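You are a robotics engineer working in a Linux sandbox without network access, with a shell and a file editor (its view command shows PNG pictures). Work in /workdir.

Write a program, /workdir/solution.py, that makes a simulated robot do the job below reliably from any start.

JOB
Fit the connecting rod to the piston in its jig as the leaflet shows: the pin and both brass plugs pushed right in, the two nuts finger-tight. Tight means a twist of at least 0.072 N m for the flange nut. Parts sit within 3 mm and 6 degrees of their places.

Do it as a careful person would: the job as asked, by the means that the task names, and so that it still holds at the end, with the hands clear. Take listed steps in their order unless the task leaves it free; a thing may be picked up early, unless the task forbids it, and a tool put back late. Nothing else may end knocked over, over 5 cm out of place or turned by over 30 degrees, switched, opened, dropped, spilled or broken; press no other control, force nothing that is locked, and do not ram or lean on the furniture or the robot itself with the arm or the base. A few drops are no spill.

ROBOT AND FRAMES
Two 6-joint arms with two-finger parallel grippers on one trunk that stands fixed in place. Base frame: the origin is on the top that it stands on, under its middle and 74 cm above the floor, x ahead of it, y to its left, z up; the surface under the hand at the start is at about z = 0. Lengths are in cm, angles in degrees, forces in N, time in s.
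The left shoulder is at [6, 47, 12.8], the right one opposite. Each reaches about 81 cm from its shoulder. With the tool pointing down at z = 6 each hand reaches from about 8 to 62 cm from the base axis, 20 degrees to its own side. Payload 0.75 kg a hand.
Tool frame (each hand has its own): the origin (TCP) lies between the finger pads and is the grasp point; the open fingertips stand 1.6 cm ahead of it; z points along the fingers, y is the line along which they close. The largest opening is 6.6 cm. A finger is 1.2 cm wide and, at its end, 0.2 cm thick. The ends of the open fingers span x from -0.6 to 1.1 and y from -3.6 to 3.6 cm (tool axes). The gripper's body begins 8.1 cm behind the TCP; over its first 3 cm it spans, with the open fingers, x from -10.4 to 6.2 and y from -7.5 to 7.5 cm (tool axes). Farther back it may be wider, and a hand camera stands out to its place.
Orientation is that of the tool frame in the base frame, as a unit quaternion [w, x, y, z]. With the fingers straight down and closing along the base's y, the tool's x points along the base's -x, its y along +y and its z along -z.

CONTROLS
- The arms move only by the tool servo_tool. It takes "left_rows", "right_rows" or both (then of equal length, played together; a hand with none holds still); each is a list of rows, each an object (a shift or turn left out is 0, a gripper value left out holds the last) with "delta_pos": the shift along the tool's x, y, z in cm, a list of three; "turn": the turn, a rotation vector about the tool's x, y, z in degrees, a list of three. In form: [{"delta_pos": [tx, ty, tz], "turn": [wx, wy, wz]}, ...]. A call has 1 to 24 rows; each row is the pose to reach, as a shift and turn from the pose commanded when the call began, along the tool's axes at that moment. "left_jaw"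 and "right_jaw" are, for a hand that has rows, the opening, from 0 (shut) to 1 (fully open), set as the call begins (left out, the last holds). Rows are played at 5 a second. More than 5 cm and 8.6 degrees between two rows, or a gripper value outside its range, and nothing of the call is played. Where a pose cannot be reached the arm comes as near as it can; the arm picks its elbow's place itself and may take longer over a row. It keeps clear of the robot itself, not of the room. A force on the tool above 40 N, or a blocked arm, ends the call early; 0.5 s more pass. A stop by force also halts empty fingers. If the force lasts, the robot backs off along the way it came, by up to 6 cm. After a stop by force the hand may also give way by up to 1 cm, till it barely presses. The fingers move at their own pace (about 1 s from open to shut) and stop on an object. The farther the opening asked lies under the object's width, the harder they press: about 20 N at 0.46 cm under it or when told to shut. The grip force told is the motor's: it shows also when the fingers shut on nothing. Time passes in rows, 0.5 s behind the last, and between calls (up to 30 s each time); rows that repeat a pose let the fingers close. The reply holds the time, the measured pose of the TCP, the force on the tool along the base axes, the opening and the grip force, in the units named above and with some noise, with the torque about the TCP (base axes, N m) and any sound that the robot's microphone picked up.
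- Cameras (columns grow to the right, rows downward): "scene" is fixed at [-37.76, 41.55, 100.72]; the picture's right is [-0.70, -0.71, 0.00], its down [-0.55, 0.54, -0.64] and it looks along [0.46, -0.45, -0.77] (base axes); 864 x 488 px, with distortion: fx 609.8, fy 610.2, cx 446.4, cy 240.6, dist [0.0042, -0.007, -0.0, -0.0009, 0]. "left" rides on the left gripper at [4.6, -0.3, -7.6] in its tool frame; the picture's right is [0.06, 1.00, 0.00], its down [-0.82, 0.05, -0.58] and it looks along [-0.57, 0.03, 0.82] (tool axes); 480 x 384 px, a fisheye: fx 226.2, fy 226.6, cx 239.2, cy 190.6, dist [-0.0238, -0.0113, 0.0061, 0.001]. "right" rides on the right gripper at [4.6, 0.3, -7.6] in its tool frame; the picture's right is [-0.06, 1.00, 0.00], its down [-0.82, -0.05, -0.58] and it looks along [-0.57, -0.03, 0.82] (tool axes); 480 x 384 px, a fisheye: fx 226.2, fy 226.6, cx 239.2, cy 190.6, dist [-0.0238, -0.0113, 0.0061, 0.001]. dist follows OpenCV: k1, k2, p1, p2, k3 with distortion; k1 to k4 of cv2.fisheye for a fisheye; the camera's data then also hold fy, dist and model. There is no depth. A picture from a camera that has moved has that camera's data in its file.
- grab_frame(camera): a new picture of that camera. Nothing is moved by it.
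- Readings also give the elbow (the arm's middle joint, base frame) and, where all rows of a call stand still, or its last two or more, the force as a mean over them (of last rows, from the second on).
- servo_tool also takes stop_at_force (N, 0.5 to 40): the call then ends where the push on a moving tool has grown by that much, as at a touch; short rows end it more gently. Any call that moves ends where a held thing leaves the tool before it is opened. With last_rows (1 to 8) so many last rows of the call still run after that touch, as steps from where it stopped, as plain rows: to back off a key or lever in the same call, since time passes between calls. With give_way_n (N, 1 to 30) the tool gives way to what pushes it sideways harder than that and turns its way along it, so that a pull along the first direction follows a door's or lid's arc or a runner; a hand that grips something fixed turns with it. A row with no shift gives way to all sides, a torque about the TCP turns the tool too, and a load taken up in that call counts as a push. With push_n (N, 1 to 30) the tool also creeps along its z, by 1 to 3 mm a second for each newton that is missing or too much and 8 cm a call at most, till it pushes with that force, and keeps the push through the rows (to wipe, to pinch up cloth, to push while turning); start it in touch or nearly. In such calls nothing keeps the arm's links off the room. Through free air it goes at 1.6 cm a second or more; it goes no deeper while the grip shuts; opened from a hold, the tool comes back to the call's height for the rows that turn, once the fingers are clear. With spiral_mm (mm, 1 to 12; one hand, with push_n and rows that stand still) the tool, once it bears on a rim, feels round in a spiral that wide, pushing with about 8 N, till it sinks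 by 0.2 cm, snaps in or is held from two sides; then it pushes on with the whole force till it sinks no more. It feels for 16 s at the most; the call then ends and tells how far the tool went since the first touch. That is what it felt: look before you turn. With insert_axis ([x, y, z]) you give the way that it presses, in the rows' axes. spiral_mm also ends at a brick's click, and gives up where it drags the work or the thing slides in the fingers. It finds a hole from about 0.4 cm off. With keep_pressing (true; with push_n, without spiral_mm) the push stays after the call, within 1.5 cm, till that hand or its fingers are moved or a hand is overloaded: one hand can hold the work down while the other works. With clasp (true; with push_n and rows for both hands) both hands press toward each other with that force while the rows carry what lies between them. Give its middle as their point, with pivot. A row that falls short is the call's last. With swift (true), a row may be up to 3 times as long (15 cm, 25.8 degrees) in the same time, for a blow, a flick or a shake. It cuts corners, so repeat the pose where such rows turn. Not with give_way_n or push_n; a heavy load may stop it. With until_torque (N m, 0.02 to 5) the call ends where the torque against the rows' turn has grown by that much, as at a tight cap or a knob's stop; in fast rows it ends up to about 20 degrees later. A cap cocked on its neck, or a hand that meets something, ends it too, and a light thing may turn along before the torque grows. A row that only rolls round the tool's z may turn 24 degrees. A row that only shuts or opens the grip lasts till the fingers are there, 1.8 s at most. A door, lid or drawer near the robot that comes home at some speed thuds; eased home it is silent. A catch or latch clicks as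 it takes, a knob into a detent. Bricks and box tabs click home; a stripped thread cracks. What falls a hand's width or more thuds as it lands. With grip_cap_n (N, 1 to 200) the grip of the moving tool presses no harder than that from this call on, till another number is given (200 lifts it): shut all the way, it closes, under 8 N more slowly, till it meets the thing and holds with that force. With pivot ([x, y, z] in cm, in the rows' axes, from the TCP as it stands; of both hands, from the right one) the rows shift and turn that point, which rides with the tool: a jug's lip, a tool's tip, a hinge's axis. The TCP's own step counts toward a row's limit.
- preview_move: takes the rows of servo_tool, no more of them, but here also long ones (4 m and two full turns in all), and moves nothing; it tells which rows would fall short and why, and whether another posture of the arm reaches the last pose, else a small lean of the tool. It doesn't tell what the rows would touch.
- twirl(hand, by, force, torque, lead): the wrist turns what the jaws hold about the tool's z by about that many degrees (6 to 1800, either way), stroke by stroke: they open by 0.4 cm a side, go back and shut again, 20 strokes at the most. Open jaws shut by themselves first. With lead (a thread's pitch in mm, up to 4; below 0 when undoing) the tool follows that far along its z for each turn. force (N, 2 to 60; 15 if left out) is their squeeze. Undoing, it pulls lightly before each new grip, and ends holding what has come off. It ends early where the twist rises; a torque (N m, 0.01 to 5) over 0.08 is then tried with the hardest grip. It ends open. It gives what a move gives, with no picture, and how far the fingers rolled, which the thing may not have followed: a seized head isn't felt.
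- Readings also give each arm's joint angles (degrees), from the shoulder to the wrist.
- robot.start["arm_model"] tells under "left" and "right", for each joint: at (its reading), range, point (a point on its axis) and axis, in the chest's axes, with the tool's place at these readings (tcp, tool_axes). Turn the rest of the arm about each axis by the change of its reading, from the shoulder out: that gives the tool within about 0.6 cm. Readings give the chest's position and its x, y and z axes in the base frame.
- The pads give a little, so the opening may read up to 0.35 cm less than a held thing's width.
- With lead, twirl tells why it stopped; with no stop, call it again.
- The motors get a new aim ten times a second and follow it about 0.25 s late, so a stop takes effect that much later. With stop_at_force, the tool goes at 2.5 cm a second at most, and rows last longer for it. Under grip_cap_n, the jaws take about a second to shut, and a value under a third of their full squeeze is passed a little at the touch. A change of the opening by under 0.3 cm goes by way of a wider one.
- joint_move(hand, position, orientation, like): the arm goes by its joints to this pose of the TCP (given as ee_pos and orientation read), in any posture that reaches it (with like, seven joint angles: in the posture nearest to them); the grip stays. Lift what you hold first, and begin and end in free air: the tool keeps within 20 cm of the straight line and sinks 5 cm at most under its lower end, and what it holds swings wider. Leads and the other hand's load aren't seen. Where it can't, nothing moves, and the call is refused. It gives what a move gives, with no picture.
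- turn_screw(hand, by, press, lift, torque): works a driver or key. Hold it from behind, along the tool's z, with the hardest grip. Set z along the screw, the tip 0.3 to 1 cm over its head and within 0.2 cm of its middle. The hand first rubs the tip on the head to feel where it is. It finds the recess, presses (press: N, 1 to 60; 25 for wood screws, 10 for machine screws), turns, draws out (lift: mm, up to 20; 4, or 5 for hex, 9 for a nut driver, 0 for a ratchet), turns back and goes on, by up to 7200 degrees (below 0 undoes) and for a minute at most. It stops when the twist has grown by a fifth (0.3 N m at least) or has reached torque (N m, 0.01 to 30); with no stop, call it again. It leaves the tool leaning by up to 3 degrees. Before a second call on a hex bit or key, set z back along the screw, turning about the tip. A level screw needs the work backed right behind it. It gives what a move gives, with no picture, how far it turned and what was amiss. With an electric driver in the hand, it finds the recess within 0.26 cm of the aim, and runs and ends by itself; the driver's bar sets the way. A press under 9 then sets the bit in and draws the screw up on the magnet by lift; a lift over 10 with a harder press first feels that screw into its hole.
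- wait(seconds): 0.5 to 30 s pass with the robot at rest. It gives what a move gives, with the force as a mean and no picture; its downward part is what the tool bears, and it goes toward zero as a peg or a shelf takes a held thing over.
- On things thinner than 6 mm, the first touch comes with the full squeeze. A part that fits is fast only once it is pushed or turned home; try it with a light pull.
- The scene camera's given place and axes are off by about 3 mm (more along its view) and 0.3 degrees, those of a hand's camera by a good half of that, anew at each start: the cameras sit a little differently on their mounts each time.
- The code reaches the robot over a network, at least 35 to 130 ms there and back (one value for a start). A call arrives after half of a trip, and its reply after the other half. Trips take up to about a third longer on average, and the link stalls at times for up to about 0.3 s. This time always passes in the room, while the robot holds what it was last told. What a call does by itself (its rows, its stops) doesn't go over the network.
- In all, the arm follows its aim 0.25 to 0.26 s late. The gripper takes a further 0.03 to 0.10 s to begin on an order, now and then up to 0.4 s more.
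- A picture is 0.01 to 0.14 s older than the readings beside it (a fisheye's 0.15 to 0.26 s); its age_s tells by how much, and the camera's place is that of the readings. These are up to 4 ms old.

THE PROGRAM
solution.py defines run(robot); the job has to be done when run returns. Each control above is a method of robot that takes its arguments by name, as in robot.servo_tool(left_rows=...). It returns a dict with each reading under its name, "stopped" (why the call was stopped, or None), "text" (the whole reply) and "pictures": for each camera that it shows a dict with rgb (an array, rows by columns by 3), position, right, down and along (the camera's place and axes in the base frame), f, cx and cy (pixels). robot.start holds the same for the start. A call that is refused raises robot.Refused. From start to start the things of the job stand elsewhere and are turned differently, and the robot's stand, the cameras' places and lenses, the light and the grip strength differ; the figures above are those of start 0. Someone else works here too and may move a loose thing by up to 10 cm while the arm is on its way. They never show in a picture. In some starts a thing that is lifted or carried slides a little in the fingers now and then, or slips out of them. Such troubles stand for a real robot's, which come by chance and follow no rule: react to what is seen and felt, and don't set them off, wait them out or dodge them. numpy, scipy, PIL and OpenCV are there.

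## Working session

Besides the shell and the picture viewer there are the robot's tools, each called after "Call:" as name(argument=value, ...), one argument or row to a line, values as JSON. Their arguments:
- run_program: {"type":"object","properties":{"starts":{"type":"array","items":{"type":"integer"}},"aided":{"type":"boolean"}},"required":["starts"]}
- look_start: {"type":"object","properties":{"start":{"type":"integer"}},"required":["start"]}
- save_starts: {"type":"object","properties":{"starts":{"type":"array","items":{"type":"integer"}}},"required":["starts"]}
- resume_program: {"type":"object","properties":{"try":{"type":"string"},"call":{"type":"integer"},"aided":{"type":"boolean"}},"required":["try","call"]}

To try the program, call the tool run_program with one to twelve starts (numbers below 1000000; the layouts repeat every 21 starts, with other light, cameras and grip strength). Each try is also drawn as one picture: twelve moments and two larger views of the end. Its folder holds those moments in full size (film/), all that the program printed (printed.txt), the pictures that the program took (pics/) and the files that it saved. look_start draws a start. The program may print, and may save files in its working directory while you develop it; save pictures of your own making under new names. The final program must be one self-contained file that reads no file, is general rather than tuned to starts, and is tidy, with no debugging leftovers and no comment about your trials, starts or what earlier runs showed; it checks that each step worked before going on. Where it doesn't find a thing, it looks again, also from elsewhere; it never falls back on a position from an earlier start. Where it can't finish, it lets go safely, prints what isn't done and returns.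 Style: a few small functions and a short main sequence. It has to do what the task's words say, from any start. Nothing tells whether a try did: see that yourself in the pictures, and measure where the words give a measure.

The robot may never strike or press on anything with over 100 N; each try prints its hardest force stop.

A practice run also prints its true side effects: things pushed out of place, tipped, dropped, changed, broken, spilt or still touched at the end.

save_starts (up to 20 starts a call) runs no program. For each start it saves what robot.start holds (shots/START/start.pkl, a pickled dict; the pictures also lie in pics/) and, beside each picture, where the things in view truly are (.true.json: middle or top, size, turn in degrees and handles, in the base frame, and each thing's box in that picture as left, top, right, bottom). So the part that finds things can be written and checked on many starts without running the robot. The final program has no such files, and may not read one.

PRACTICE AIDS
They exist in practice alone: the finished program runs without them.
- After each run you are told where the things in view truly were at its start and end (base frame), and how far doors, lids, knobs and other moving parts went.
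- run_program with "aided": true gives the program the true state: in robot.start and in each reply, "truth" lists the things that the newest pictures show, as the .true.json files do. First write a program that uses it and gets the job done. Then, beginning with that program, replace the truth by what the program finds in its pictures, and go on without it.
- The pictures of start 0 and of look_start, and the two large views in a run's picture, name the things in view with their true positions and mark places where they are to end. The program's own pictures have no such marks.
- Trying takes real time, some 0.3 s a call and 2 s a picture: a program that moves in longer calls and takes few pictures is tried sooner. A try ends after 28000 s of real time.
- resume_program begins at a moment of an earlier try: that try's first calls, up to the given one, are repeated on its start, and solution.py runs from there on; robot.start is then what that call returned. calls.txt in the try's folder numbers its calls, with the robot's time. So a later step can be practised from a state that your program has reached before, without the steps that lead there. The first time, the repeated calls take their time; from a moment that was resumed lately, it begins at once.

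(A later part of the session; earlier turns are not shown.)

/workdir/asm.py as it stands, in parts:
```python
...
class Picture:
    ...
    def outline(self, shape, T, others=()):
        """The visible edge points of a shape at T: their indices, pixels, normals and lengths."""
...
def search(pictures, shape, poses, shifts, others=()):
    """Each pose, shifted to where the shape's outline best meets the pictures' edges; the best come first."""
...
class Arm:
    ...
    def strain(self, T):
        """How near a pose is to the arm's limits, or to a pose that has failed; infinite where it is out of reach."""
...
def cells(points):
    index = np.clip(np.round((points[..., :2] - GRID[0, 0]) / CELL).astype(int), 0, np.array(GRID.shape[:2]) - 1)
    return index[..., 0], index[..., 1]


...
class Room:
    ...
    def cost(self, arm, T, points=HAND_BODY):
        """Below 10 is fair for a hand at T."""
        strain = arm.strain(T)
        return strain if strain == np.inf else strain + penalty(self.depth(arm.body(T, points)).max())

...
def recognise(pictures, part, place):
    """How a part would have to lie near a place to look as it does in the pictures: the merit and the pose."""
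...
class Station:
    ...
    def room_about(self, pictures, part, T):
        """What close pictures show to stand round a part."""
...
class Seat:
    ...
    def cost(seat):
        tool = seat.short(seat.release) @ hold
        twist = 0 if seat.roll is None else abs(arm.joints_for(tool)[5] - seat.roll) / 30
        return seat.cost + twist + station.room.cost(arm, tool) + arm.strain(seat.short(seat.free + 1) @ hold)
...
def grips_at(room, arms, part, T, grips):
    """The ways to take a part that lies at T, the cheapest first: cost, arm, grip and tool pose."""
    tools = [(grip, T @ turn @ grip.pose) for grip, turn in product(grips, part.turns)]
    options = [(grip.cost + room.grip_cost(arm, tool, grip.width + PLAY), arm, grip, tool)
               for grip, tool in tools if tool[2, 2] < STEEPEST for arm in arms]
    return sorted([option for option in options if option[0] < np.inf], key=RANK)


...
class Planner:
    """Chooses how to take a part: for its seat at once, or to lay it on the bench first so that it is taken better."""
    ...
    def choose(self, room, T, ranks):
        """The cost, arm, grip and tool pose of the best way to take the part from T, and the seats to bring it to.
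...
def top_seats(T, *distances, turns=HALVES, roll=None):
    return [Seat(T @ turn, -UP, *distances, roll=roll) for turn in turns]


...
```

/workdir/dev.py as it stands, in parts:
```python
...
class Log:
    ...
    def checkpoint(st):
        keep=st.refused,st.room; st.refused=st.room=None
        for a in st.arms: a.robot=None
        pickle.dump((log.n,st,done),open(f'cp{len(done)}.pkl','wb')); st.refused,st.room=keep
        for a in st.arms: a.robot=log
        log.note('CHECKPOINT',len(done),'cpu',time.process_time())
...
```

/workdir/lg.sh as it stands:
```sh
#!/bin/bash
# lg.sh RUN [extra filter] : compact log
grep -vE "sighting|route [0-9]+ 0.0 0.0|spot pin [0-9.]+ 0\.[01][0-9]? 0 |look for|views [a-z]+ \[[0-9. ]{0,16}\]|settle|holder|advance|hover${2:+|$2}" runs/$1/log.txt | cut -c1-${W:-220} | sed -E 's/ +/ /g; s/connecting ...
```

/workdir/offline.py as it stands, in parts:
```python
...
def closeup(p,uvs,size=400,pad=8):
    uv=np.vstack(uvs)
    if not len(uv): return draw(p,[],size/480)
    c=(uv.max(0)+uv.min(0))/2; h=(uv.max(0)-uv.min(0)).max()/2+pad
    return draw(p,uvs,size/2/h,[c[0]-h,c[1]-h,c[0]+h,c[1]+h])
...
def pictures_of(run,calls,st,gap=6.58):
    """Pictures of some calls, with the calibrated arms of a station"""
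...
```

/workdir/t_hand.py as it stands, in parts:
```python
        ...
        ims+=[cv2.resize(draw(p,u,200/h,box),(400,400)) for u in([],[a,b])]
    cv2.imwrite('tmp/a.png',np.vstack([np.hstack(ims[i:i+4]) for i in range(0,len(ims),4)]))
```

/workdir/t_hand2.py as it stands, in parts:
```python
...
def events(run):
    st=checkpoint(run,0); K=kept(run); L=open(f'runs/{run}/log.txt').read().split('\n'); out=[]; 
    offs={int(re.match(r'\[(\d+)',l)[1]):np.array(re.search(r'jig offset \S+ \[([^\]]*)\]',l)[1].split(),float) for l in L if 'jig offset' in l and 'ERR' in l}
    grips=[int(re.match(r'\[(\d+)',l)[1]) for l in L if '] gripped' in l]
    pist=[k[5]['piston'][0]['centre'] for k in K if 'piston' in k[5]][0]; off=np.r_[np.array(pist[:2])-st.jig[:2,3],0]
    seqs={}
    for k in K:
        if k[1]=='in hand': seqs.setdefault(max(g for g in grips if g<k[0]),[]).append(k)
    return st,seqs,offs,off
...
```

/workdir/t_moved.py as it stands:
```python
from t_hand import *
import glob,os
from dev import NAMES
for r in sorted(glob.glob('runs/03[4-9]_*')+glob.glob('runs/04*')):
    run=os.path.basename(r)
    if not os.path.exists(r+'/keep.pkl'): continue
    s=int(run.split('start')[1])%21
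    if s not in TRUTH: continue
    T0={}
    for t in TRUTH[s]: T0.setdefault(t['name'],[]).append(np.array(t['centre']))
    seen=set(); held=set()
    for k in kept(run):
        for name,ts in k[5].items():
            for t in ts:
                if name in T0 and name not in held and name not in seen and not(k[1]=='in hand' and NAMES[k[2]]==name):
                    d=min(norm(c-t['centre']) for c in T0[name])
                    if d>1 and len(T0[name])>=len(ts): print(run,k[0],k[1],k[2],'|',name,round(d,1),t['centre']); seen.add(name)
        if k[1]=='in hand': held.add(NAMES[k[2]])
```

```bash
cd /workdir && W=210 ./lg.sh 038_start46 "route|views|piston|jig offset" | sed -n '/STEP rod shell/,$p' | head -80
```

```text
[386 770s] === STEP rod shell
[394 789s] spot rod shell 0.71 0.34 0 [ 19.28 -12. 1.79 -3.68 28.14 81.46]
[394 789s] choose rod shell 39.55 ('left', 2, False)
[398 804s] last look rod shell 0.43 [-0.04 -0.11 0.02] [-0.5 0.03 1.01] TRUE [([18.4, -12.6, 1.1], -93.0, 28)]
[407 819s] gripped rod shell 1.82 [ 0.05 0.02 0.03 0.08 0.03 -0.09]
[409 820s] in hand rod shell 1.82 1.15 0.63 [ 0.03 -0.02 -0.77] TRUE [([18.1, -12.1, 4.4], -94.0, 24)]
[410 824s] !! servo_tool ['stopped in row 11 (left hand): the held thing left the tool; the commanded pose is now the measured one']
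[410 824s] TROUBLE rod shell the left arm was stopped: stopped in row 11 (left hand): the held thing left the tool; the commanded pose is now the measured one
[418 843s] spot rod shell 0.49 0.31 0 [ 20.05 -14.81 1.9 -4.3 31.72 -12.21]
[418 843s] choose rod shell 150 None
[418 843s] TROUBLE rod shell the rod shell is out of reach
[428 883s] spot rod shell 0.15 0.11 0 [ 7.03 -32.56 1.47 59.26 46.46 93.11]
[428 883s] spot rod shell 1 0.12 0 [ 7.01 -32.51 1.38 -12.27 90.46 75.21]
[452 924s] spot rod shell 0.52 0.36 0 [ 19.91 -14.53 2.03 -6.27 32.21 -13.97]
[452 924s] choose rod shell 150 None
[452 924s] TROUBLE rod shell the rod shell is out of reach
[458 942s] spot rod shell 0.48 0.29 0 [ 20.03 -14.63 1.89 47.81 8.48 155.57]
[458 942s] choose rod shell 150 None
[458 942s] TROUBLE rod shell the rod shell is out of reach
[464 958s] spot rod shell 0.5 0.29 0 [ 20.08 -14.67 1.89 51.01 8.74 156.73]
[464 958s] choose rod shell 150 None
[464 958s] TROUBLE rod shell the rod shell is out of reach
[470 974s] spot rod shell 0.49 0.28 0 [ 19.99 -14.71 1.88 -5.36 33.39 -14.33]
[470 974s] choose rod shell 150 None
[470 974s] TROUBLE rod shell the rod shell is out of reach
[476 990s] spot rod shell 0.49 0.3 0 [ 20.05 -14.65 1.8 47.92 8.37 156.59]
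[476 990s] choose rod shell 150 None
[476 990s] TROUBLE rod shell the rod shell is out of reach
[482 1006s] spot rod shell 0.5 0.3 0 [ 20.04 -14.65 1.81 46.68 11.36 157.52]
[482 1006s] choose rod shell 150 None
[482 1006s] TROUBLE rod shell the rod shell is out of reach
[488 1023s] spot rod shell 0.47 0.29 0 [ 20.02 -14.67 1.93 -6.16 34.49 -16.1 ]
[488 1023s] choose rod shell 150 None
[488 1023s] TROUBLE rod shell the rod shell is out of reach
[494 1041s] spot rod shell 0.49 0.29 0 [ 19.97 -14.75 1.99 48.47 3.5 157.31]
[494 1041s] choose rod shell 150 None
[494 1041s] TROUBLE rod shell the rod shell is out of reach
[500 1059s] spot rod shell 0.49 0.3 0 [ 20.06 -14.65 1.8 -6.79 33.7 -16.29]
[500 1059s] choose rod shell 150 None
[500 1059s] TROUBLE rod shell the rod shell is out of reach
[506 1078s] spot rod shell 0.47 0.26 0 [ 20.12 -14.67 1.95 54.08 22.42 158.47]
[506 1078s] spot rod shell 0.18 0.3 0 [ 20.05 -14.66 1.9 44.7 8.87 157.55]
[506 1078s] choose rod shell 150 None
[506 1078s] TROUBLE rod shell the rod shell is out of reach
[512 1096s] spot rod shell 0.48 0.28 0 [ 20.02 -14.65 1.89 47.44 9.93 155.44]
[512 1096s] choose rod shell 150 None
[512 1096s] TROUBLE rod shell the rod shell is out of reach
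[518 1115s] spot rod shell 0.49 0.3 0 [ 20.01 -14.63 1.88 47.73 10.4 157.51]
[518 1115s] choose rod shell 150 None
[518 1115s] TROUBLE rod shell the rod shell is out of reach
[519 1123s] END
```

```bash
cd /workdir && W=210 ./lg.sh 038_start4 "route|views|piston|jig offset" | head -150
```

```text
[35 53s] cal [array([ 0.44, 0.33, -0.45, -0.69, -0.73, -2.64, -0.01, 0.22, -0.05, -0.14, -0.22, 0.04]), array([-0.76, -0.28, -0.12, 3.91, -2.22, 1.1 , 0.01, -0.22, 0.05, 0.23, 0.24, -0.07])] [11.52 5.
[35 53s] CHECKPOINT 0 cpu 15.03
[35 53s] === STEP rod
[40 72s] examine rod 0.32 [-0.07 0. 0.29 -0.13 -0.56 -0.38] TRUE [([28.3, 17.1, 9.0], -120.0, 0)]
[40 72s] choose rod 1.77 ('left', 0, False)
[42 77s] last look rod 0.34 [-0.01 -0.02 -0.02] [ 0. -0.81 0.14] TRUE [([28.3, 17.1, 9.0], -120.0, 0)]
[50 89s] gripped rod 1.91 [ 0.12 0.03 -0. 0.01 -0.16 -0.05]
[52 91s] in hand rod 1.91 1.15 0.5 [-0.03 0.01 0.15] TRUE [([27.8, 17.5, 12.9], -120.0, 2)]
[56 99s] in hand rod 1.91 1 0.5 [-0. 0.43 0.15] TRUE [([11.0, 5.1, 17.6], 90.0, 0)]
[73 125s] inserted rod 0.03 (0, 0) [-0.03 0.55 -1.79] [-0. 0. 0.08] TRUE [([11.0, 5.0, 13.3], 90.0, 1)]
[81 141s] examine rod 0.34 [ 0.03 -0.04 0.03 -0.46 0.11 -0.17] TRUE [([11.0, 5.0, 13.3], 90.0, 0)]
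[81 141s] CHECKPOINT 1 cpu 20.16
[81 141s] === STEP pin
[88 163s] spot pin 0.42 0.32 0 [ -5.73 28.27 0.79 -0.02 -0.03 -56.04]
[88 163s] choose pin 3.1 ('left', 1, False)
[90 166s] last look pin 0.15 [ 0.02 -0.07 0.01] [ 0.27 0.16 -0.16] TRUE [([-6.2, 28.2, 0.8], 124.0, 0)]
[99 180s] gripped pin 1.52 [ 0.04 -0.12 0.02 -0.03 0.13 -0.37]
[101 182s] in hand pin 1.52 1.15 0.53 [-0.07 0.11 -0.37] TRUE [([-6.1, 29.0, 5.7], 122.0, 2)]
[104 191s] in hand pin 1.52 1.15 0.47 [ 0.09 -0.02 4.44] TRUE [([11.0, 11.9, 6.9], -90.0, 5)]
[115 208s] inserted pin -0.0 (0, 0) [-3.02 -0.01 0.01] [-2.35 -0. -0.02] TRUE [([11.0, 7.3, 7.2], -90.0, 1)]
[119 212s] pushed pin 0 0.22 4.21 inf TRUE [([11.0, 7.3, 7.2], -90.0, 1)] [([11.0, 7.3, 7.2], -90.0, 1)] [([11.0, 5.0, 7.1], -90.0, 0)]
[133 231s] pushed pin 1 0.19 2.62 0.06 TRUE [([11.0, 5.7, 7.2], -90.0, 4)] [([11.0, 5.7, 7.2], -90.0, 4)] [([11.0, 5.0, 7.1], -90.0, 0)]
[133 231s] CHECKPOINT 2 cpu 30.29
[133 231s] === STEP plug
[142 262s] spot plug 0.6 0.31 0.34 [ 10.31 -27.27 0.86 -46.19 -81.09 -46.22]
[142 262s] spot plug 0.23 0.31 0.33 [ 10.36 -27.28 0.79 -30.75 -86.08 -30.79]
[142 262s] spot plug 0.14 0.31 0.33 [ 10.33 -27.27 0.83 -104.4 -37.45 -104.37]
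[142 262s] spot plug 1 0.31 0.33 [ 10.33 -27.28 0.83 -45.89 -81.19 -45.95]
[149 294s] spot plug 0.7 0.36 0.19 [ 9.58 21.32 0.75 -6.45 18.94 37.21]
[149 294s] choose plug 0.0 ('left', 0, False)
[152 314s] last look plug 0.32 [-0.01 0.01 -0. ] [ 0.32 -0.37 0.98] TRUE [([9.1, 21.2, 0.7], -142.0, 20), ([-3.1, 34.7, 0.7], -112.0, 20)]
[161 327s] gripped plug 1.45 [ 0. 0. -0.05 0.18 0.31 -0.08]
[163 328s] in hand plug 1.45 1.15 0.44 [ 0.01 0.04 -0.75] TRUE [([9.1, 22.0, 5.4], -141.0, 20), ([-3.1, 34.7, 0.7], -112.0, 20)]
[166 338s] in hand plug 1.45 1.15 0.44 [0.01 0.02 1.07] TRUE [([10.9, 10.6, 7.1], 90.0, 8), ([-3.1, 34.7, 0.7], -112.0, 20)]
[177 357s] inserted plug 0.25 (0, 0) [-1.06 0.05 -0.28] [-0.45 0.05 -0.09] TRUE [([11.0, 7.1, 7.2], 90.0, 8), ([-3.1, 34.7, 0.7], -112.0, 20)]
[181 362s] pushed plug 0 0.31 3.17 inf TRUE [([11.0, 7.1, 7.2], 90.0, 9), ([-3.1, 34.7, 0.7], -112.0, 20)] [([11.0, 5.2, 7.2], -90.0, 0)] [([11.0, 5.0, 7.1], -90.0, 0)]
[193 379s] pushed plug 1 0.3 3.0 -0.06 TRUE [([11.0, 6.8, 7.2], 90.0, 8), ([-3.1, 34.7, 0.7], -112.0, 20)] [([11.0, 5.0, 7.2], -90.0, 0)] [([11.0, 5.0, 7.1], -90.0, 0)]
[193 379s] CHECKPOINT 3 cpu 68.44
[193 379s] === STEP plug
[201 404s] spot plug 0.55 0.23 0.35 [ -7.22 -20.94 0.9 65.8 -75.86 94.12]
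[201 404s] spot plug 0.17 0.23 0.35 [ -7.22 -20.95 0.91 -39.28 -99.25 -54.85]
[201 404s] spot plug 0.13 0.23 0.35 [ -7.22 -20.93 0.9 65.82 -76.27 93.83]
[201 404s] spot plug 1 0.23 0.35 [ -7.22 -20.94 0.9 65.07 -76.49 93.29]
[209 441s] spot plug 0.75 0.33 0.23 [ -2.63 34.82 0.69 -12.3 17.26 70.27]
[209 441s] choose plug 18.22 ('left', 6, array([ 35.5 , 6. , 0.68, 166.49, 44.61, -29.36]))
[211 450s] last look plug 0.31 [ 0.01 -0.09 -0.01] [ 0.24 -0.14 -2.03] TRUE [([-3.1, 34.7, 0.7], -112.0, 20)]
[220 463s] gripped plug 1.46 [ 0.04 0.01 -0.07 -0.04 -0.17 0.19]
[222 464s] in hand plug 1.46 1.15 0.43 [0.04 0.07 1.9 ] TRUE [([-3.4, 34.8, 5.6], -113.0, 18)]
[225 472s] in hand plug 1.46 1.15 0.38 [-0.01 0.05 1.39] TRUE [([34.7, 5.4, 3.6], -152.0, 22)]
[232 482s] inserted plug -0.02 (0, 0) [-0.92 0. 0.51] [-0.1 0.02 -0.05] TRUE [([34.8, 5.7, 0.7], -151.0, 23)]
[241 506s] spot plug 0.64 0.32 0.2 [35.06 6.43 0.8 -2.27 19.71 12.9 ]
[241 506s] choose plug 5.48 ('right', 0, False)
[245 522s] last look plug 0.25 [-0.23 0.04 -0.01] [-0.02 0.02 0.24] TRUE [([34.5, 6.2, 0.7], -167.0, 48)]
[253 534s] gripped plug 1.43 [-0.04 -0.01 -0.1 -0.36 -0.23 0.18]
[255 536s] in hand plug 1.43 1.15 0.42 [-0.01 0.04 -1.23] TRUE [([34.5, 5.7, 4.0], -168.0, 50)]
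[256 541s] !! servo_tool ['heard: thud']
[257 542s] !! servo_tool ['stopped in row 3 (right hand): the held thing left the tool; the commanded pose is now the measured one']
[257 542s] TROUBLE plug the right arm was stopped: stopped in row 3 (right hand): the held thing left the tool; the commanded pose is now the measured one
[265 560s] spot plug 0.61 0.39 0.3 [ 11.54 -3.87 0.91 89.53 -53.51 89.68]
[265 560s] choose plug 31.49 ('right', 23, array([ 35.5 , 9.5 , 1. , 39.04, -83.72, 39.04]))
[267 595s] last look plug 0.34 [-0.14 0.16 -0.01] [ 0.17 -0.06 -0.13] TRUE [([11.1, -4.1, 1.0], -123.0, 90)]
[275 606s] gripped plug 1.45 [ 0.13 -0.11 -0.03 0.56 -0. 0.07]
[277 608s] in hand plug 1.45 1.15 0.52 [-0.05 -0.01 2.19] TRUE [([10.7, -4.7, 5.2], -119.0, 89)]
[280 615s] in hand plug 1.45 1.15 0.42 [0.03 0.05 0.82] TRUE [([34.8, 9.0, 4.4], 55.0, 89)]
[286 624s] inserted plug 0.06 (0, 0) [-0.07 -0. -0.74] [ 0.16 -0.01 -0.21] TRUE [([35.1, 9.1, 1.3], 41.0, 90)]
[296 654s] spot plug 0.49 0.39 0.29 [ 35.67 9.49 1.01 -90.27 -52.83 -90.54]
[296 654s] choose plug 18.5 ('left', 25, array([35.5, 6. , 0.8, 0. , 0. , 30. ]))
[298 664s] last look plug 0.32 [-0.1 -0.19 -0.02] [-0.5 0.41 -0.08] TRUE [([35.1, 9.2, 1.0], 129.0, 90)]
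[309 678s] gripped plug 1.44 [ 0.17 -0.01 0.05 0.05 0.83 -0.06]
[311 680s] in hand plug 1.44 1.15 0.42 [0. 0.05 2.39] TRUE [([34.6, 9.4, 4.7], 150.0, 89)]
[314 687s] in hand plug 1.44 1.15 0.53 [-0.08 0.01 -1.99] TRUE [([35.1, 5.7, 3.8], -150.0, 88)]
[321 698s] inserted plug 0.04 (0, 0) [ 0.05 -0.02 -0.18] [ 0.07 -0.01 0.14] TRUE [([35.0, 5.8, 1.1], -150.0, 89)]
[329 716s] spot plug 0.68 0.35 0.18 [35.62 6.53 0.81 -3.86 19.53 22.02]
[329 716s] choose plug 10.46 ('right', 1, False)
[330 723s] TROUBLE plug the right arm finds no free way
[337 741s] spot plug 0.68 0.34 0.2 [35.62 6.52 0.79 -3.84 19.52 22.06]
[337 741s] choose plug 10.0 ('left', 8, array([ 25. , 6. , 0.8 , 127.28, 127.28, 0. ]))
[339 748s] last look plug 0.39 [-0.03 0.01 -0.03] [ 0.02 -0.04 0.34] TRUE [([35.1, 6.3, 0.7], -157.0, 58)]
[347 760s] gripped plug 1.46 [ 0.08 0.02 -0.03 -0.2 0.15 0.03]
[349 762s] in hand plug 1.46 1.15 0.51 [-0.06 0.1 1.92] TRUE [([34.7, 6.6, 4.5], -158.0, 60)]
[352 767s] in hand plug 1.46 1.15 0.45 [-0.01 0.05 1.62] TRUE [([24.5, 5.9, 4.0], -90.0, 56)]
[358 777s] inserted plug 0.04 (0, 0) [-1.14 -0.01 -0.12] [-0.04 -0. -0.14] TRUE [([24.3, 6.0, 1.0], -90.0, 56)]
[366 798s] spot plug 0.69 0.31 0.18 [ 24.94 6.53 0.76 -15.49 15.55 88.8 ]
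[366 798s] choose plug 0.0 ('right', 0, False)
[371 817s] last look plug 0.24 [-0.2 0.01 -0. ] [0.34 0. 0.13] TRUE [([24.3, 6.3, 0.7], -90.0, 58)]
[379 829s] gripped plug 1.41 [-0.17 -0. 0.06 0.09 0.11 0.28]
[381 831s] in hand plug 1.41 1.15 0.35 [ 0.02 0.08 -2.25] TRUE [([24.2, 5.8, 4.2], -89.0, 58)]
[382 833s] !! servo_tool ['stopped in row 3 (right hand): the held thing left the tool; the commanded pose is now the measured one']
[382 833s] TROUBLE plug the right arm was stopped: stopped in row 3 (right hand): the held thing left the tool; the commanded pose is now the measured one
[391 859s] spot plug 0.56 0.25 0.15 [ 26.49 18.67 1.88 19.98 12.8 -113.34]
[391 859s] spot plug 0.25 0.25 0.15 [ 26.49 18.66 1.88 19.95 12.82 -113.2 ]
[391 859s] spot plug 1 0.02 0.01 [ 27.6 10.65 2.38 45.59 13.11 -115.17]
[398 882s] spot plug 1 0.08 0.09 [ 19.74 -12.75 1.07 0.03 0. -174.14]
[398 882s] choose plug 107.45 ('left', 14, array([ 32. , 2.5 , 0.68, 157.8 , 4.91, -27.82]))
[401 896s] last look plug 0.32 [ 0.02 0.11 -0. ] [ 0.07 -0.07 1.98] TRUE [([25.9, 18.3, 1.9], 66.0, 58)]
[410 909s] gripped plug 1.44 [ 0.03 -0.05 0.01 0.06 0.15 -0.14]
[412 911s] in hand plug 1.44 1.15 0.28 [-0.02 -0. 0.21] TRUE [([25.5, 19.2, 6.1], 57.0, 59)]
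[416 923s] in hand plug 1.44 1.15 0.36 [-0.05 0. 0.06] TRUE [([31.1, 1.7, 3.7], 170.0, 57)]
[423 934s] inserted plug 0.02 (0, 0) [-1.06 -0.08 -0.31] [-0.14 -0.04 -0.1 ] TRUE [([31.2, 2.2, 0.7], 170.0, 56)]
[432 958s] spot plug 0.64 0.32 0.17 [ 31.8 2.52 0.81 1.85 19.72 -10.57]
[432 958s] choose plug 0.0 ('right', 0, False)
[436 974s] last look plug 0.27 [-0.24 0.02 -0.01] [-0.01 -0.07 0.29] TRUE [([31.2, 2.2, 0.7], 170.0, 58)]
[437 976s] TROUBLE plug the right arm rests on something
[444 997s] spot plug 0.67 0.27 0.15 [31.54 2.56 0.82 1.24 19.8 -7.02]
[444 997s] choose plug 10.19 ('left', 0, array([ 25. , 6. , 0.68, -15.69, 15.69, 89. ]))
[447 1011s] last look plug 0.3 [ 0.26 -0.04 -0. ] [-0.08 -0.31 -1.86] TRUE [([31.2, 2.2, 0.7], 170.0, 58)]
[455 1023s] gripped plug 1.45 [-0.07 -0.11 0. 0.27 -0.02 0.31]
[457 1025s] in hand plug 1.45 1.15 0.43 [ 0.03 0.06 -0.89] TRUE [([31.0, 2.9, 4.5], 171.0, 55)]
[460 1030s] in hand plug 1.45 1.15 0.44 [-0.03 0.03 -1.21] TRUE [([24.4, 5.7, 3.5], -92.0, 57)]
[468 1041s] inserted plug 0.04 (0, 0) [-0.91 -0.11 -0.12] [-0.2 -0.11 0.08] TRUE [([24.5, 5.7, 0.7], -92.0, 57)]
[477 1060s] spot plug 0.7 0.31 0.19 [ 25.09 5.85 0.8 -15.22 15.65 87.34]
[477 1060s] choose plug 0.0 ('right', 0, False)
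[482 1078s] last look plug 0.25 [-0.17 0.04 -0.01] [ 0.32 -0.03 -0.84] TRUE [([24.4, 5.7, 0.7], -92.0, 58)]
[483 1080s] TROUBLE plug the right arm rests on something
[489 1094s] spot plug 0.66 0.28 0.17 [ 24.87 5.92 0.71 -15.01 15.8 86.14]
[489 1094s] choose plug 18.31 ('left', 0, array([ 25. , 9.5 , 0.68, -15.69, 15.69, 89. ]))
[492 1108s] last look plug 0.28 [ 0.21 -0.07 -0. ] [0.54 0.02 1.53] TRUE [([24.4, 5.7, 0.7], -92.0, 58)]
[501 1122s] gripped plug 1.45 [ 0.07 -0. -0.15 0.07 0.48 0.33]
[503 1124s] in hand plug 1.45 1.15 0.45 [-0.09 0.03 -0.62] TRUE [([24.3, 6.1, 4.8], -91.0, 56)]
[506 1127s] in hand plug 1.45 1.15 0.46 [-0.03 0.05 -0.71] TRUE [([24.0, 9.0, 3.2], -91.0, 57)]
[513 1137s] inserted plug 0.04 (0, 0) [-0.71 -0.01 -0.19] [-0.1 -0.01 0.12] TRUE [([24.4, 9.2, 0.8], -91.0, 57)]
[521 1162s] spot plug 0.65 0.3 0.2 [ 25. 9.36 0.77 -15.38 15.72 87.76]
[521 1162s] choose plug 0.0 ('right', 0, False)
[526 1182s] last look plug 0.26 [-0.24 0.01 -0. ] [ 0.23 -0.02 -0.4 ] TRUE [([24.4, 9.2, 0.7], -91.0, 58)]
[527 1185s] TROUBLE plug the right arm rests on something
[535 1209s] spot plug 0.71 0.31 0.17 [ 25. 9.34 0.77 -15.5 15.66 88.32]
[535 1209s] choose plug 10.23 ('left', 0, array([ 32. , 2.5 , 0.68, 5.24, 19.54, -29.69]))
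[538 1222s] last look plug 0.26 [-0. 0.03 -0. ] [ 0.35 -0.02 -0.04] TRUE [([24.4, 9.2, 0.7], -91.0, 58)]
[546 1234s] gripped plug 1.44 [ 0.03 -0.01 -0.04 0.04 0.2 0.07]
[548 1235s] in hand plug 1.44 1.15 0.45 [-0.03 0.06 -0.72] TRUE [([24.1, 9.8, 4.9], -90.0, 57)]
[551 1242s] in hand plug 1.44 1.15 0.44 [-0.04 0.05 -0.56] TRUE [([31.1, 1.9, 3.9], 149.0, 59)]
[559 1255s] inserted plug 0.03 (0, 0) [-0.72 -0.11 -0.07] [-0.04 -0.11 0.13] TRUE [([31.2, 2.1, 0.8], 149.0, 58)]
[562 1264s] END
```

```bash
cd /workdir && grep -E "TROUBLE" runs/038_*/log.txt | grep -vE "start4/|start46/" | cut -c1-170 | sed 's/runs\///; s/\/log.txt//'; python t_moved.py | grep 038
```

```text
038_start47:[107 205s] TROUBLE pin the left arm was stopped: out of reach
038_start47:[339 737s] TROUBLE plug the right arm was stopped: stopped in row 11 (right hand): the held thing left the tool; the commanded pose is now the me
038_start49:[497 1026s] TROUBLE nut the nut has not stayed on its stud
038_start49:[507 1051s] TROUBLE nut the right arm finds no free way
038_start49:[512 1122s] TROUBLE nut the left arm finds no free way
038_start49:[531 1192s] TROUBLE nut the nut was not gripped well
038_start49:[539 1240s] TROUBLE nut the left arm finds no free way
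038_start49:[560 1317s] TROUBLE nut the nut was not gripped well
038_start49:[577 1378s] TROUBLE nut the nut was not gripped well
038_start49:[584 1425s] TROUBLE nut the left arm finds no free way
038_start50:[103 201s] TROUBLE pin the right arm was stopped: stopped in row 6 (right hand): the held thing left the tool; the commanded pose is now the meas
038_start50:[121 243s] TROUBLE pin the pin was not gripped well
038_start50:[142 291s] TROUBLE pin the right arm was stopped: stopped in row 7 (right hand): the held thing left the tool; the commanded pose is now the meas
038_start50:[630 1210s] TROUBLE nut the nut has slipped out
038_start51:[401 784s] TROUBLE mandrel the right arm was stopped: stopped in row 16 (right hand): the held thing left the tool; the commanded pose is now the
038_start60:[538 1028s] TROUBLE nut the nut is no longer there
038_start63:[165 354s] TROUBLE plug the plug was not gripped well
038_start4 412 in hand plug | rod holder 1.5 [27.6, 18.4, 6.1]
038_start44 419 last look rod cap | rod cap 7.2 [14.2, 9.3, 1.1]
038_start47 374 in hand plug | setting mandrel 2.0 [8.0, -13.6, 1.7]
038_start50 113 last look pin | gudgeon pin 11.2 [43.2, -34.3, 0.8]
038_start50 641 last look nut | flange nut 1.3 [31.8, 27.3, 0.5]
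038_start60 538 last look nut | flange nut 6.4 [16.5, 6.6, 0.5]
038_start63 174 last look plug | pin plug 3.4 [12.0, 2.7, 0.7]
```

```bash
cd /workdir && grep -E "^\[(43[2-7]|48[0-3]|52[5-7]|37[0-9]|33[0-1]) " runs/038_start4/log.txt | cut -c1-200; echo; cat runs/03[478]_*/log.txt | grep "settle" | python -c "
import sys,re,numpy as np
z=np.array([float(re.search(r'settle \[([^\]]*)\]',l)[1].split()[2]) for l in sys.stdin]); print(len(z),np.percentile(z,[0,.1,.5,1,5,50,95,99,100]))"; W=210 ./lg.sh 038_start49 "route|views|piston" | sed -n '/STEP nut/,/CHECKPOINT 8/p' | head -80
```

```text
[330 723s] route 23 124.47 3.79
[330 723s] TROUBLE plug the right arm finds no free way
[330 723s] look for plug [35.62  6.53  0.81]
[330 723s] views left [0. 0. 0.]
[330 723s] route 1 0.0 0.0
[331 726s] route 18 0.0 0.0
[371 817s] last look plug 0.24 [-0.2   0.01 -0.  ] [0.34 0.   0.13] TRUE [([24.3, 6.3, 0.7], -90.0, 58)]
[372 820s] settle [-0.21 -0.02 -0.85] [-0.24  0.64 -0.76]
[373 822s] settle [ 0.04  0.03 -0.12] [0.04 0.65 0.35]
[374 823s] advance 0.55 [ 0.03  0.33 -1.58] [0.2, -0.6, 1.9]
[375 825s] advance 1.1 [-0.03  0.23 -1.1 ] [0.7, 1.1, 0.7]
[376 826s] advance 1.65 [-0.05  0.19 -0.54] [0.4, 0.2, 0.6]
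[377 827s] advance 1.99 [-0.05  0.19 -0.14] [-0.3, -1.1, 1.2]
[378 828s] advance 2.09 [-0.01  0.18 -0.02] [-0.5, -0.9, 0.1]
[379 829s] gripped plug 1.41 [-0.17 -0.    0.06  0.09  0.11  0.28]
[432 958s] spot plug 0.64 0.32 0.17 [ 31.8    2.52   0.81   1.85  19.72 -10.57]
[432 958s] choose plug 0.0 ('right', 0, False)
[432 958s] route 21 0.0 0.0
[433 967s] route 23 0.0 0.0
[436 974s] last look plug 0.27 [-0.24  0.02 -0.01] [-0.01 -0.07  0.29] TRUE [([31.2, 2.2, 0.7], 170.0, 58)]
[437 976s] settle [ 0.34 -0.05 -1.37] [ 2.18  0.23 -0.33]
[437 976s] TROUBLE plug the right arm rests on something
[437 976s] look for plug [31.8   2.52  0.81]
[437 976s] views right [1.3 1.  0. ]
[437 976s] route 33 10.95 0.3
[482 1078s] last look plug 0.25 [-0.17  0.04 -0.01] [ 0.32 -0.03 -0.84] TRUE [([24.4, 5.7, 0.7], -92.0, 58)]
[483 1080s] settle [-0.07  0.25 -1.34] [-0.64  1.89 -0.43]
[483 1080s] TROUBLE plug the right arm rests on something
[483 1080s] look for plug [25.09  5.85  0.8 ]
[483 1080s] views right [0.92 0.   1.22]
[483 1080s] route 10 21.3 0.45
[526 1182s] last look plug 0.26 [-0.24  0.01 -0.  ] [ 0.23 -0.02 -0.4 ] TRUE [([24.4, 9.2, 0.7], -91.0, 58)]
[527 1185s] settle [-0.21  0.33 -1.57] [-0.84  1.98 -0.14]
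[527 1185s] TROUBLE plug the right arm rests on something
[527 1185s] look for plug [25.    9.36  0.77]
[527 1185s] views left [1.44 1.   1.  ]
[527 1185s] route 26 21.91 0.3

2309 [-1.71    -1.36076 -0.8546  -0.64    -0.42     0.01     0.7      1.2084
  1.9    ]
[439 907s] === STEP nut
[446 927s] spot nut 0.53 0.38 0.24 [ 14.53 -26.52 -0.02 -0.04 -0.07 -87.64]
[446 927s] choose nut 0.34 ('right', 0, False)
[448 937s] last look nut 0.34 [ 0.02 -0.02 -0. ] [ 0.05 0.19 -0.55] TRUE [([14.3, -26.4, 0.5], -1.0, 0), ([3.2, -30.9, 1.7], 64.0, 0)]
[456 949s] gripped nut 1.23 [ 0.08 -0.05 0.03 0.04 0.09 0.08]
[458 951s] in hand nut 1.23 1.15 0.4 [-0.1 0.06 -2.05] TRUE [([14.0, -27.1, 5.5], 3.0, 3), ([3.2, -30.9, 1.7], 64.0, 0)]
[461 957s] in hand nut 1.23 1.15 0.54 [-0.06 0.03 0.51] TRUE [([13.8, 0.2, 21.7], 121.0, 4), ([3.2, -30.9, 1.7], 64.0, 0)]
[461 957s] jig offset 0.54 [-0.1 -0.01 -0.01] ERR [-0.14 0.01 -0.16]
[468 971s] inserted nut 0.05 (0, 0) [ 0.3 -0.04 1.21] [ 0.09 -0.05 0.8 ] TRUE [([13.5, 0.1, 20.9], 121.0, 3), ([3.2, -30.9, 1.7], 64.0, 0)]
[469 974s] stroke -128.7 253.4 False 0.66 [-0.16 -0.21 1.34] 1.23
[470 975s] !! servo_tool ['heard: thud']
[478 988s] stroke -114.74 239.06 False 0.58 [-0.04 0.01 1.03] 0.0
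[491 1015s] tightened False 32.3 0.72 0.71 [-0.01, 0.03, 0.0] [0.02, -0.07, 0.1]
[497 1026s] examine nut 0.07 [-0.1 -0.39 -0.12 0.28 -9.18 1.59] TRUE [([8.1, -2.7, 0.5], 8.0, 180), ([3.2, -30.9, 1.7], 64.0, 0)]
[497 1026s] TROUBLE nut the nut has not stayed on its stud
[501 1034s] examine nut 0.06 [-0.16 0.23 -0.29 -5.41 6.19 -0.6 ] TRUE [([8.1, -2.7, 0.5], 8.0, 180), ([3.2, -30.9, 1.7], 64.0, 0)]
[507 1051s] spot nut 0.6 0.42 0.3 [ 8.36 -2.82 1.02 -179.44 13.75 0.06]
[507 1051s] choose nut 77.99 ('right', 39, array([ 39. , -1. , 1. , 155.88, 90. , 0. ]))
[507 1051s] TROUBLE nut the right arm finds no free way
[511 1088s] spot nut 0.56 0.44 0.33 [ 8.35 -2.86 1.05 -84.11 159.11 -0.05]
[511 1088s] choose nut 80.77 ('left', 40, array([ 28.5 , -1. , 1. , 173.87, -46.59, -0. ]))
[512 1122s] TROUBLE nut the left arm finds no free way
[519 1144s] spot nut 0.65 0.51 0.42 [ 8.39 -2.94 1.11 -25.73 -178.12 -0.06]
[519 1144s] choose nut 82.62 ('right', 20, array([ 39. , -1. , 1. , -173.87, 46.59, -0. ]))
[523 1179s] last look nut 0.45 [-0.04 0.07 -0.02] [-0.05 0.02 0.02] TRUE [([8.1, -2.7, 0.5], 8.0, 180), ([3.2, -30.9, 1.7], 64.0, 0)]
[529 1189s] gripped nut 2.47 [-0.2 -0.05 0.54 -0.4 -0.18 0.14]
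[531 1192s] TROUBLE nut the nut was not gripped well
[538 1210s] spot nut 0.56 0.45 0.33 [ 8.39 -2.84 0.95 -87.87 157.09 -0.04]
[538 1210s] choose nut 103.77 ('left', 40, array([ 28.5 , -1. , 1. , 173.87, -46.59, -0. ]))
[539 1240s] TROUBLE nut the left arm finds no free way
[546 1260s] spot nut 0.61 0.49 0.4 [ 8.39 -2.93 1.11 108.46 143.63 0.08]
[546 1260s] choose nut 93.18 ('right', 39, array([ 39. , -1. , 1. , 155.88, 90. , 0. ]))
[551 1302s] last look nut 0.48 [-0.04 0.05 -0.01] [ 0.08 0.02 -0.34] TRUE [([8.1, -2.7, 0.5], 8.0, 180), ([3.2, -30.9, 1.7], 64.0, 0)]
[558 1314s] gripped nut 2.53 [-0.21 -0.09 0.5 0.1 -0.12 -0.28]
[560 1317s] TROUBLE nut the nut was not gripped well
[566 1333s] spot nut 0.53 0.43 0.33 [ 8.4 -2.85 1.01 83.11 -159.65 0.02]
[566 1333s] choose nut 120.99 ('right', 25, array([ 39. , 9.5 , 1. , 46.59, -173.87, -0. ]))
[569 1366s] last look nut 0.31 [-0.12 0.13 -0.01] [ 0.28 0.27 -1.83] TRUE [([8.1, -2.7, 0.5], 8.0, 180), ([3.2, -30.9, 1.7], 64.0, 0)]
[575 1376s] gripped nut 2.51 [ 0.59 0.16 0.49 -0.22 0.17 0.19]
[577 1378s] TROUBLE nut the nut was not gripped well
[583 1390s] spot nut 0.51 0.43 0.31 [ 8.39 -2.86 0.97 152.94 -94.87 0.05]
[583 1390s] choose nut 123.14 ('left', 40, array([ 28.5 , -1. , 1. , 173.87, -46.59, -0. ]))
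[584 1425s] TROUBLE nut the left arm finds no free way
[591 1447s] spot nut 0.59 0.51 0.42 [ 8.4 -2.92 1.09 -30.27 -177.41 -0. ]
[591 1447s] choose nut 91.93 ('right', 44, array([ 39. , 9.5 , 1. , 155.88, -90. , -0. ]))
[596 1484s] last look nut 0.31 [-0.04 0.12 -0.01] [ 0.17 -0.07 -1.09] TRUE [([8.1, -2.7, 0.5], 8.0, 180), ([3.2, -30.9, 1.7], 64.0, 0)]
[608 1502s] gripped nut 1.57 [ 0.2 -0.24 -0.14 0.03 0.09 0.21]
[610 1504s] in hand nut 1.57 1.15 0.43 [-0.05 0.05 0.92] TRUE [([8.1, -2.8, 5.0], 7.0, 179), ([3.2, -30.9, 1.7], 64.0, 0)]
[613 1512s] in hand nut 1.57 1.15 0.42 [-0.01 0.03 1.25] TRUE [([38.5, 9.8, 3.1], -32.0, 179), ([3.2, -30.9, 1.7], 64.0, 0)]
[619 1522s] inserted nut 0.06 (0, 0) [-0. -0.66 -0.26] [-0.01 0.01 -0.16] TRUE [([38.7, 9.7, 0.6], -32.0, 178), ([3.2, -30.9, 1.7], 64.0, 0)]
[629 1545s] spot nut 0.56 0.45 0.34 [ 39.08 9.22 1.14 -0.78 179.89 -0.01]
[629 1545s] choose nut 45.63 ('left', 39, array([ 38.5 , 6. , 0.76, -72.95, 72.95, -66.84]))
[632 1583s] last look nut 0.41 [-0.03 0.04 -0.02] [ 0.01 -0.03 -0.28] TRUE [([38.7, 9.7, 0.5], -32.0, 180), ([3.2, -30.9, 1.7], 64.0, 0)]
[640 1596s] gripped nut 1.55 [-0.1 -0.09 0.01 0.2 -0.34 0.03]
[642 1598s] in hand nut 1.55 1.15 0.59 [-0.03 0.1 -0.26] TRUE [([38.0, 9.9, 4.3], -30.0, 178), ([3.2, -30.9, 1.7], 64.0, 0)]
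[645 1605s] in hand nut 1.55 1.15 0.68 [0.01 0.04 0.09] TRUE [([38.4, 6.3, 3.2], -87.0, 96), ([3.2, -30.9, 1.7], 64.0, 0)]
[651 1615s] inserted nut 0.05 (0, 0) [-0.06 -0.36 0.19] [-0.08 -0.13 -0.23] TRUE [([38.3, 6.5, 0.7], -87.0, 96), ([3.2, -30.9, 1.7], 64.0, 0)]
[659 1630s] spot nut 0.67 0.35 0.22 [38.11 6.21 0.76 26.12 91.95 21.42]
[659 1630s] choose nut 27.37 ('left', 6, array([ 35.5 , 2.5 , 0.25, 11.77, -11.77, 89.44]))
[661 1644s] last look nut 0.42 [-0.07 0.02 -0.02] [-0.07 -0.1 1.25] TRUE [([38.3, 6.6, 0.7], -88.0, 94), ([3.2, -30.9, 1.7], 64.0, 0)]
[670 1657s] gripped nut 1.19 [ 0.01 -0.09 0.23 0.53 -0.36 0.09]
[672 1659s] in hand nut 1.19 1.15 0.6 [-0.05 0.06 1.33] TRUE [([37.5, 6.6, 4.0], -88.0, 97), ([3.2, -30.9, 1.7], 64.0, 0)]
[676 1671s] in hand nut 1.19 1.15 0.46 [-0.03 0.01 0.39] TRUE [([35.5, 2.7, 3.7], -178.0, 16), ([3.2, -30.9, 1.7], 64.0, 0)]
[683 1682s] inserted nut -0.06 (0, 0) [ 0.38 -0.03 0.55] [-0.13 -0.01 0.08] TRUE [([35.3, 2.7, 0.9], -178.0, 18), ([3.2, -30.9, 1.7], 64.0, 0)]
[691 1700s] spot nut 0.57 0.43 0.31 [ 35.47 2.59 0.11 -0.05 -0.01 -26.63]
[691 1700s] choose nut 0.0 ('left', 0, False)
[694 1712s] last look nut 0.39 [ 0.02 -0.02 -0.02] [ 0.28 -0.04 -0.31] TRUE [([35.2, 2.9, 0.5], -178.0, 0), ([3.2, -30.9, 1.7], 64.0, 0)]
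[702 1725s] gripped nut 1.23 [ 0.12 -0.23 0.01 0.23 0.65 0.25]
[704 1726s] in hand nut 1.23 1.15 0.47 [-0.06 -0.03 -0.99] TRUE [([34.7, 3.3, 4.2], -177.0, 2), ([3.2, -30.9, 1.7], 64.0, 0)]
[707 1732s] in hand nut 1.23 1.15 0.5 [-0.02 0.03 -0.26] TRUE [([13.3, 0.0, 22.0], 120.0, 1), ([3.2, -30.9, 1.7], 64.0, 0)]
[707 1732s] jig offset 0.64 [-0.03 0.06 -0.03] ERR [-0. -0.02 0.1 ]
[725 1755s] inserted nut 0.07 (0, 0) [0.26 0.01 1.12] [-0.07 0.02 0.82] TRUE [([13.4, 0.0, 20.7], 120.0, 1), ([3.2, -30.9, 1.7], 64.0, 0)]
[726 1758s] stroke -111.06 235.93 False 0.67 [-0.19 0.08 0.94] 1.23
[732 1769s] stroke -114.34 238.93 False 0.59 [-0.04 0.03 1.13] 1.22
[736 1778s] stroke -115.03 239.67 False 0.5 [ 0. -0.02 1.07] 1.21
[744 1793s] stroke -115.18 239.78 False 0.42 [-0.04 -0.04 0.8 ] 1.21
[751 1804s] stroke -114.84 239.36 False 0.34 [-0.02 0.11 0.99] 1.21
[760 1818s] stroke -114.98 239.36 False 0.25 [-0. -0.02 0.59] 1.24
[764 1827s] stroke -115.12 239.6 False 0.17 [-0. -0.03 0.54] 1.19
[768 1838s] stroke -114.78 238.87 False 0.09 [-0.05 0.07 0.55] 1.2
```

View /workdir/runs/038_start46/film.png

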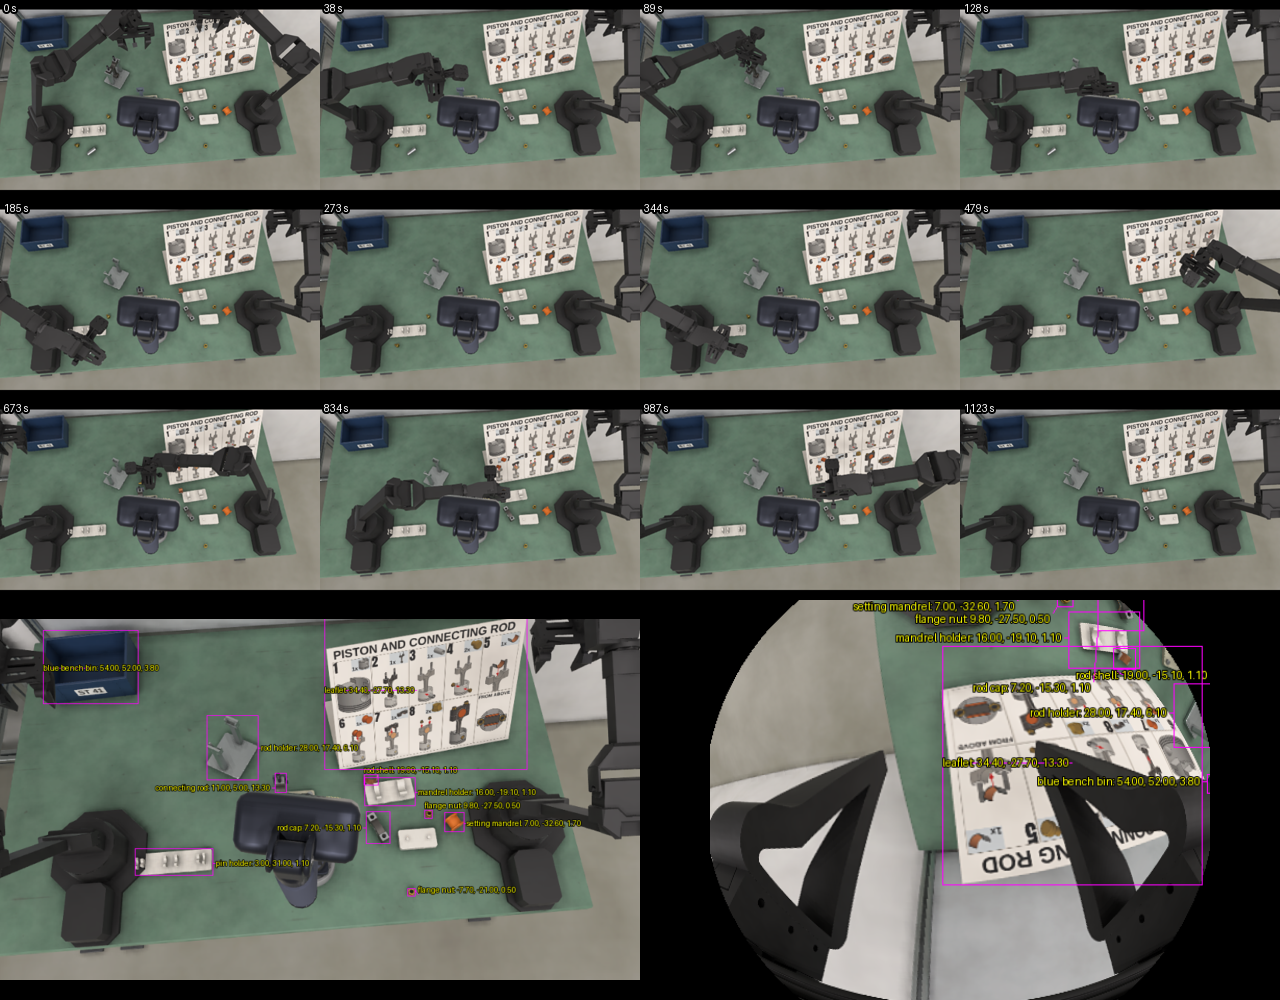

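```bash
cd /workdir && grep grab runs/038_start46/calls.txt | awk '$1>405 && $1<460' | cut -c1-40 | tr '\n' ';'; cat > t_46.py <<'E'
from t_hand import *
run='038_start46'; st=checkpoint(run,4)
pics=pictures_of(run,[414,416,418],st); part=SHELL
merit,T=recognise(pics,part,np.array([19.5,-15,1])); print(merit,six(T))
room=st.room_about(pics,part,T); print('floor',room.floor)
G=part.spare+part.grips
for c,a,g,tool in grips_at(room,st.arms,part,T,G)[:12]: print(round(c,1),a.name,G.index(g),tool[:3,2],round(room.cost(a,tool),1),round(a.strain(tool),1))
seats=top_seats(st.jig@at(z=SPLIT),2.2,.5)
print(Planner(st,part,seats).choose(room,T,3)[:2])
ims=[closeup(p,[p.outline(part.shape,T)[1]],400,50) for p in pics]
i,j=cells(T[:3,3]); H=room.heights[i-80:i+80,j-80:j+80][::-1,::-1]
ims.append(cv2.resize(cv2.applyColorMap(np.uint8(np.sqrt(H/28)*255),cv2.COLORMAP_JET),(400,400),interpolation=0))
cv2.imwrite('tmp/a.png',np.hstack([cv2.resize(i,(400,400)) for i in ims]))
E
python t_46.py
```

```text
409 820.6 s grab_frame;414 833.6 s grab_frame;416 839.0 s grab_frame;418 843.5 s grab_frame;423 868.6 s grab_frame;425 873.7 s grab_frame;428 883.0 s grab_frame;431 893.8 s grab_frame;433 896.0 s grab_frame;435 897.9 s grab_frame;437 899.7 s grab_frame;440 904.1 s grab_frame;442 906.4 s grab_frame;444 908.2 s grab_frame;446 910.1 s grab_frame;448 920.5 s grab_frame;450 922.7 s grab_frame;452 924.5 s grab_frame;454 935.2 s grab_frame;456 938.8 s grab_frame;458 942.1 s grab_frame;0.29058577139156666 [ 20.04 -14.88   1.92  -5.23  30.35 -11.12]
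floor 0.11233286613797389
80.5 right 13 [ 0.13 -0.35 -0.93] 68.4 0.0
83.9 left 13 [ 0.13 -0.35 -0.93] 70.3 1.9
123.3 right 14 [ 0.2   0.03 -0.98] 104.1 0.0
142.4 right 12 [ 0.15 -0.16 -0.98] 104.9 0.0
175.7 right 41 [ 0.3  -0.34 -0.89] 164.6 0.0
179.1 left 41 [ 0.3  -0.34 -0.89] 166.4 1.8
188.4 right 16 [-0.04 -0.35 -0.93] 149.4 0.0
191.8 left 16 [-0.04 -0.35 -0.93] 151.2 1.8
211.2 right 39 [ 0.32 -0.18 -0.93] 167.4 0.0
238.9 right 15 [-0.02 -0.14 -0.99] 180.9 0.0
240.0 right 40 [ 0.36 -0.02 -0.93] 168.0 0.0
267.8 right 17 [ 0.03  0.09 -1.  ] 185.3 0.0
(np.float64(128.6016826662462), <asm.Arm object at 0x7fc7dcd07b60>)
```

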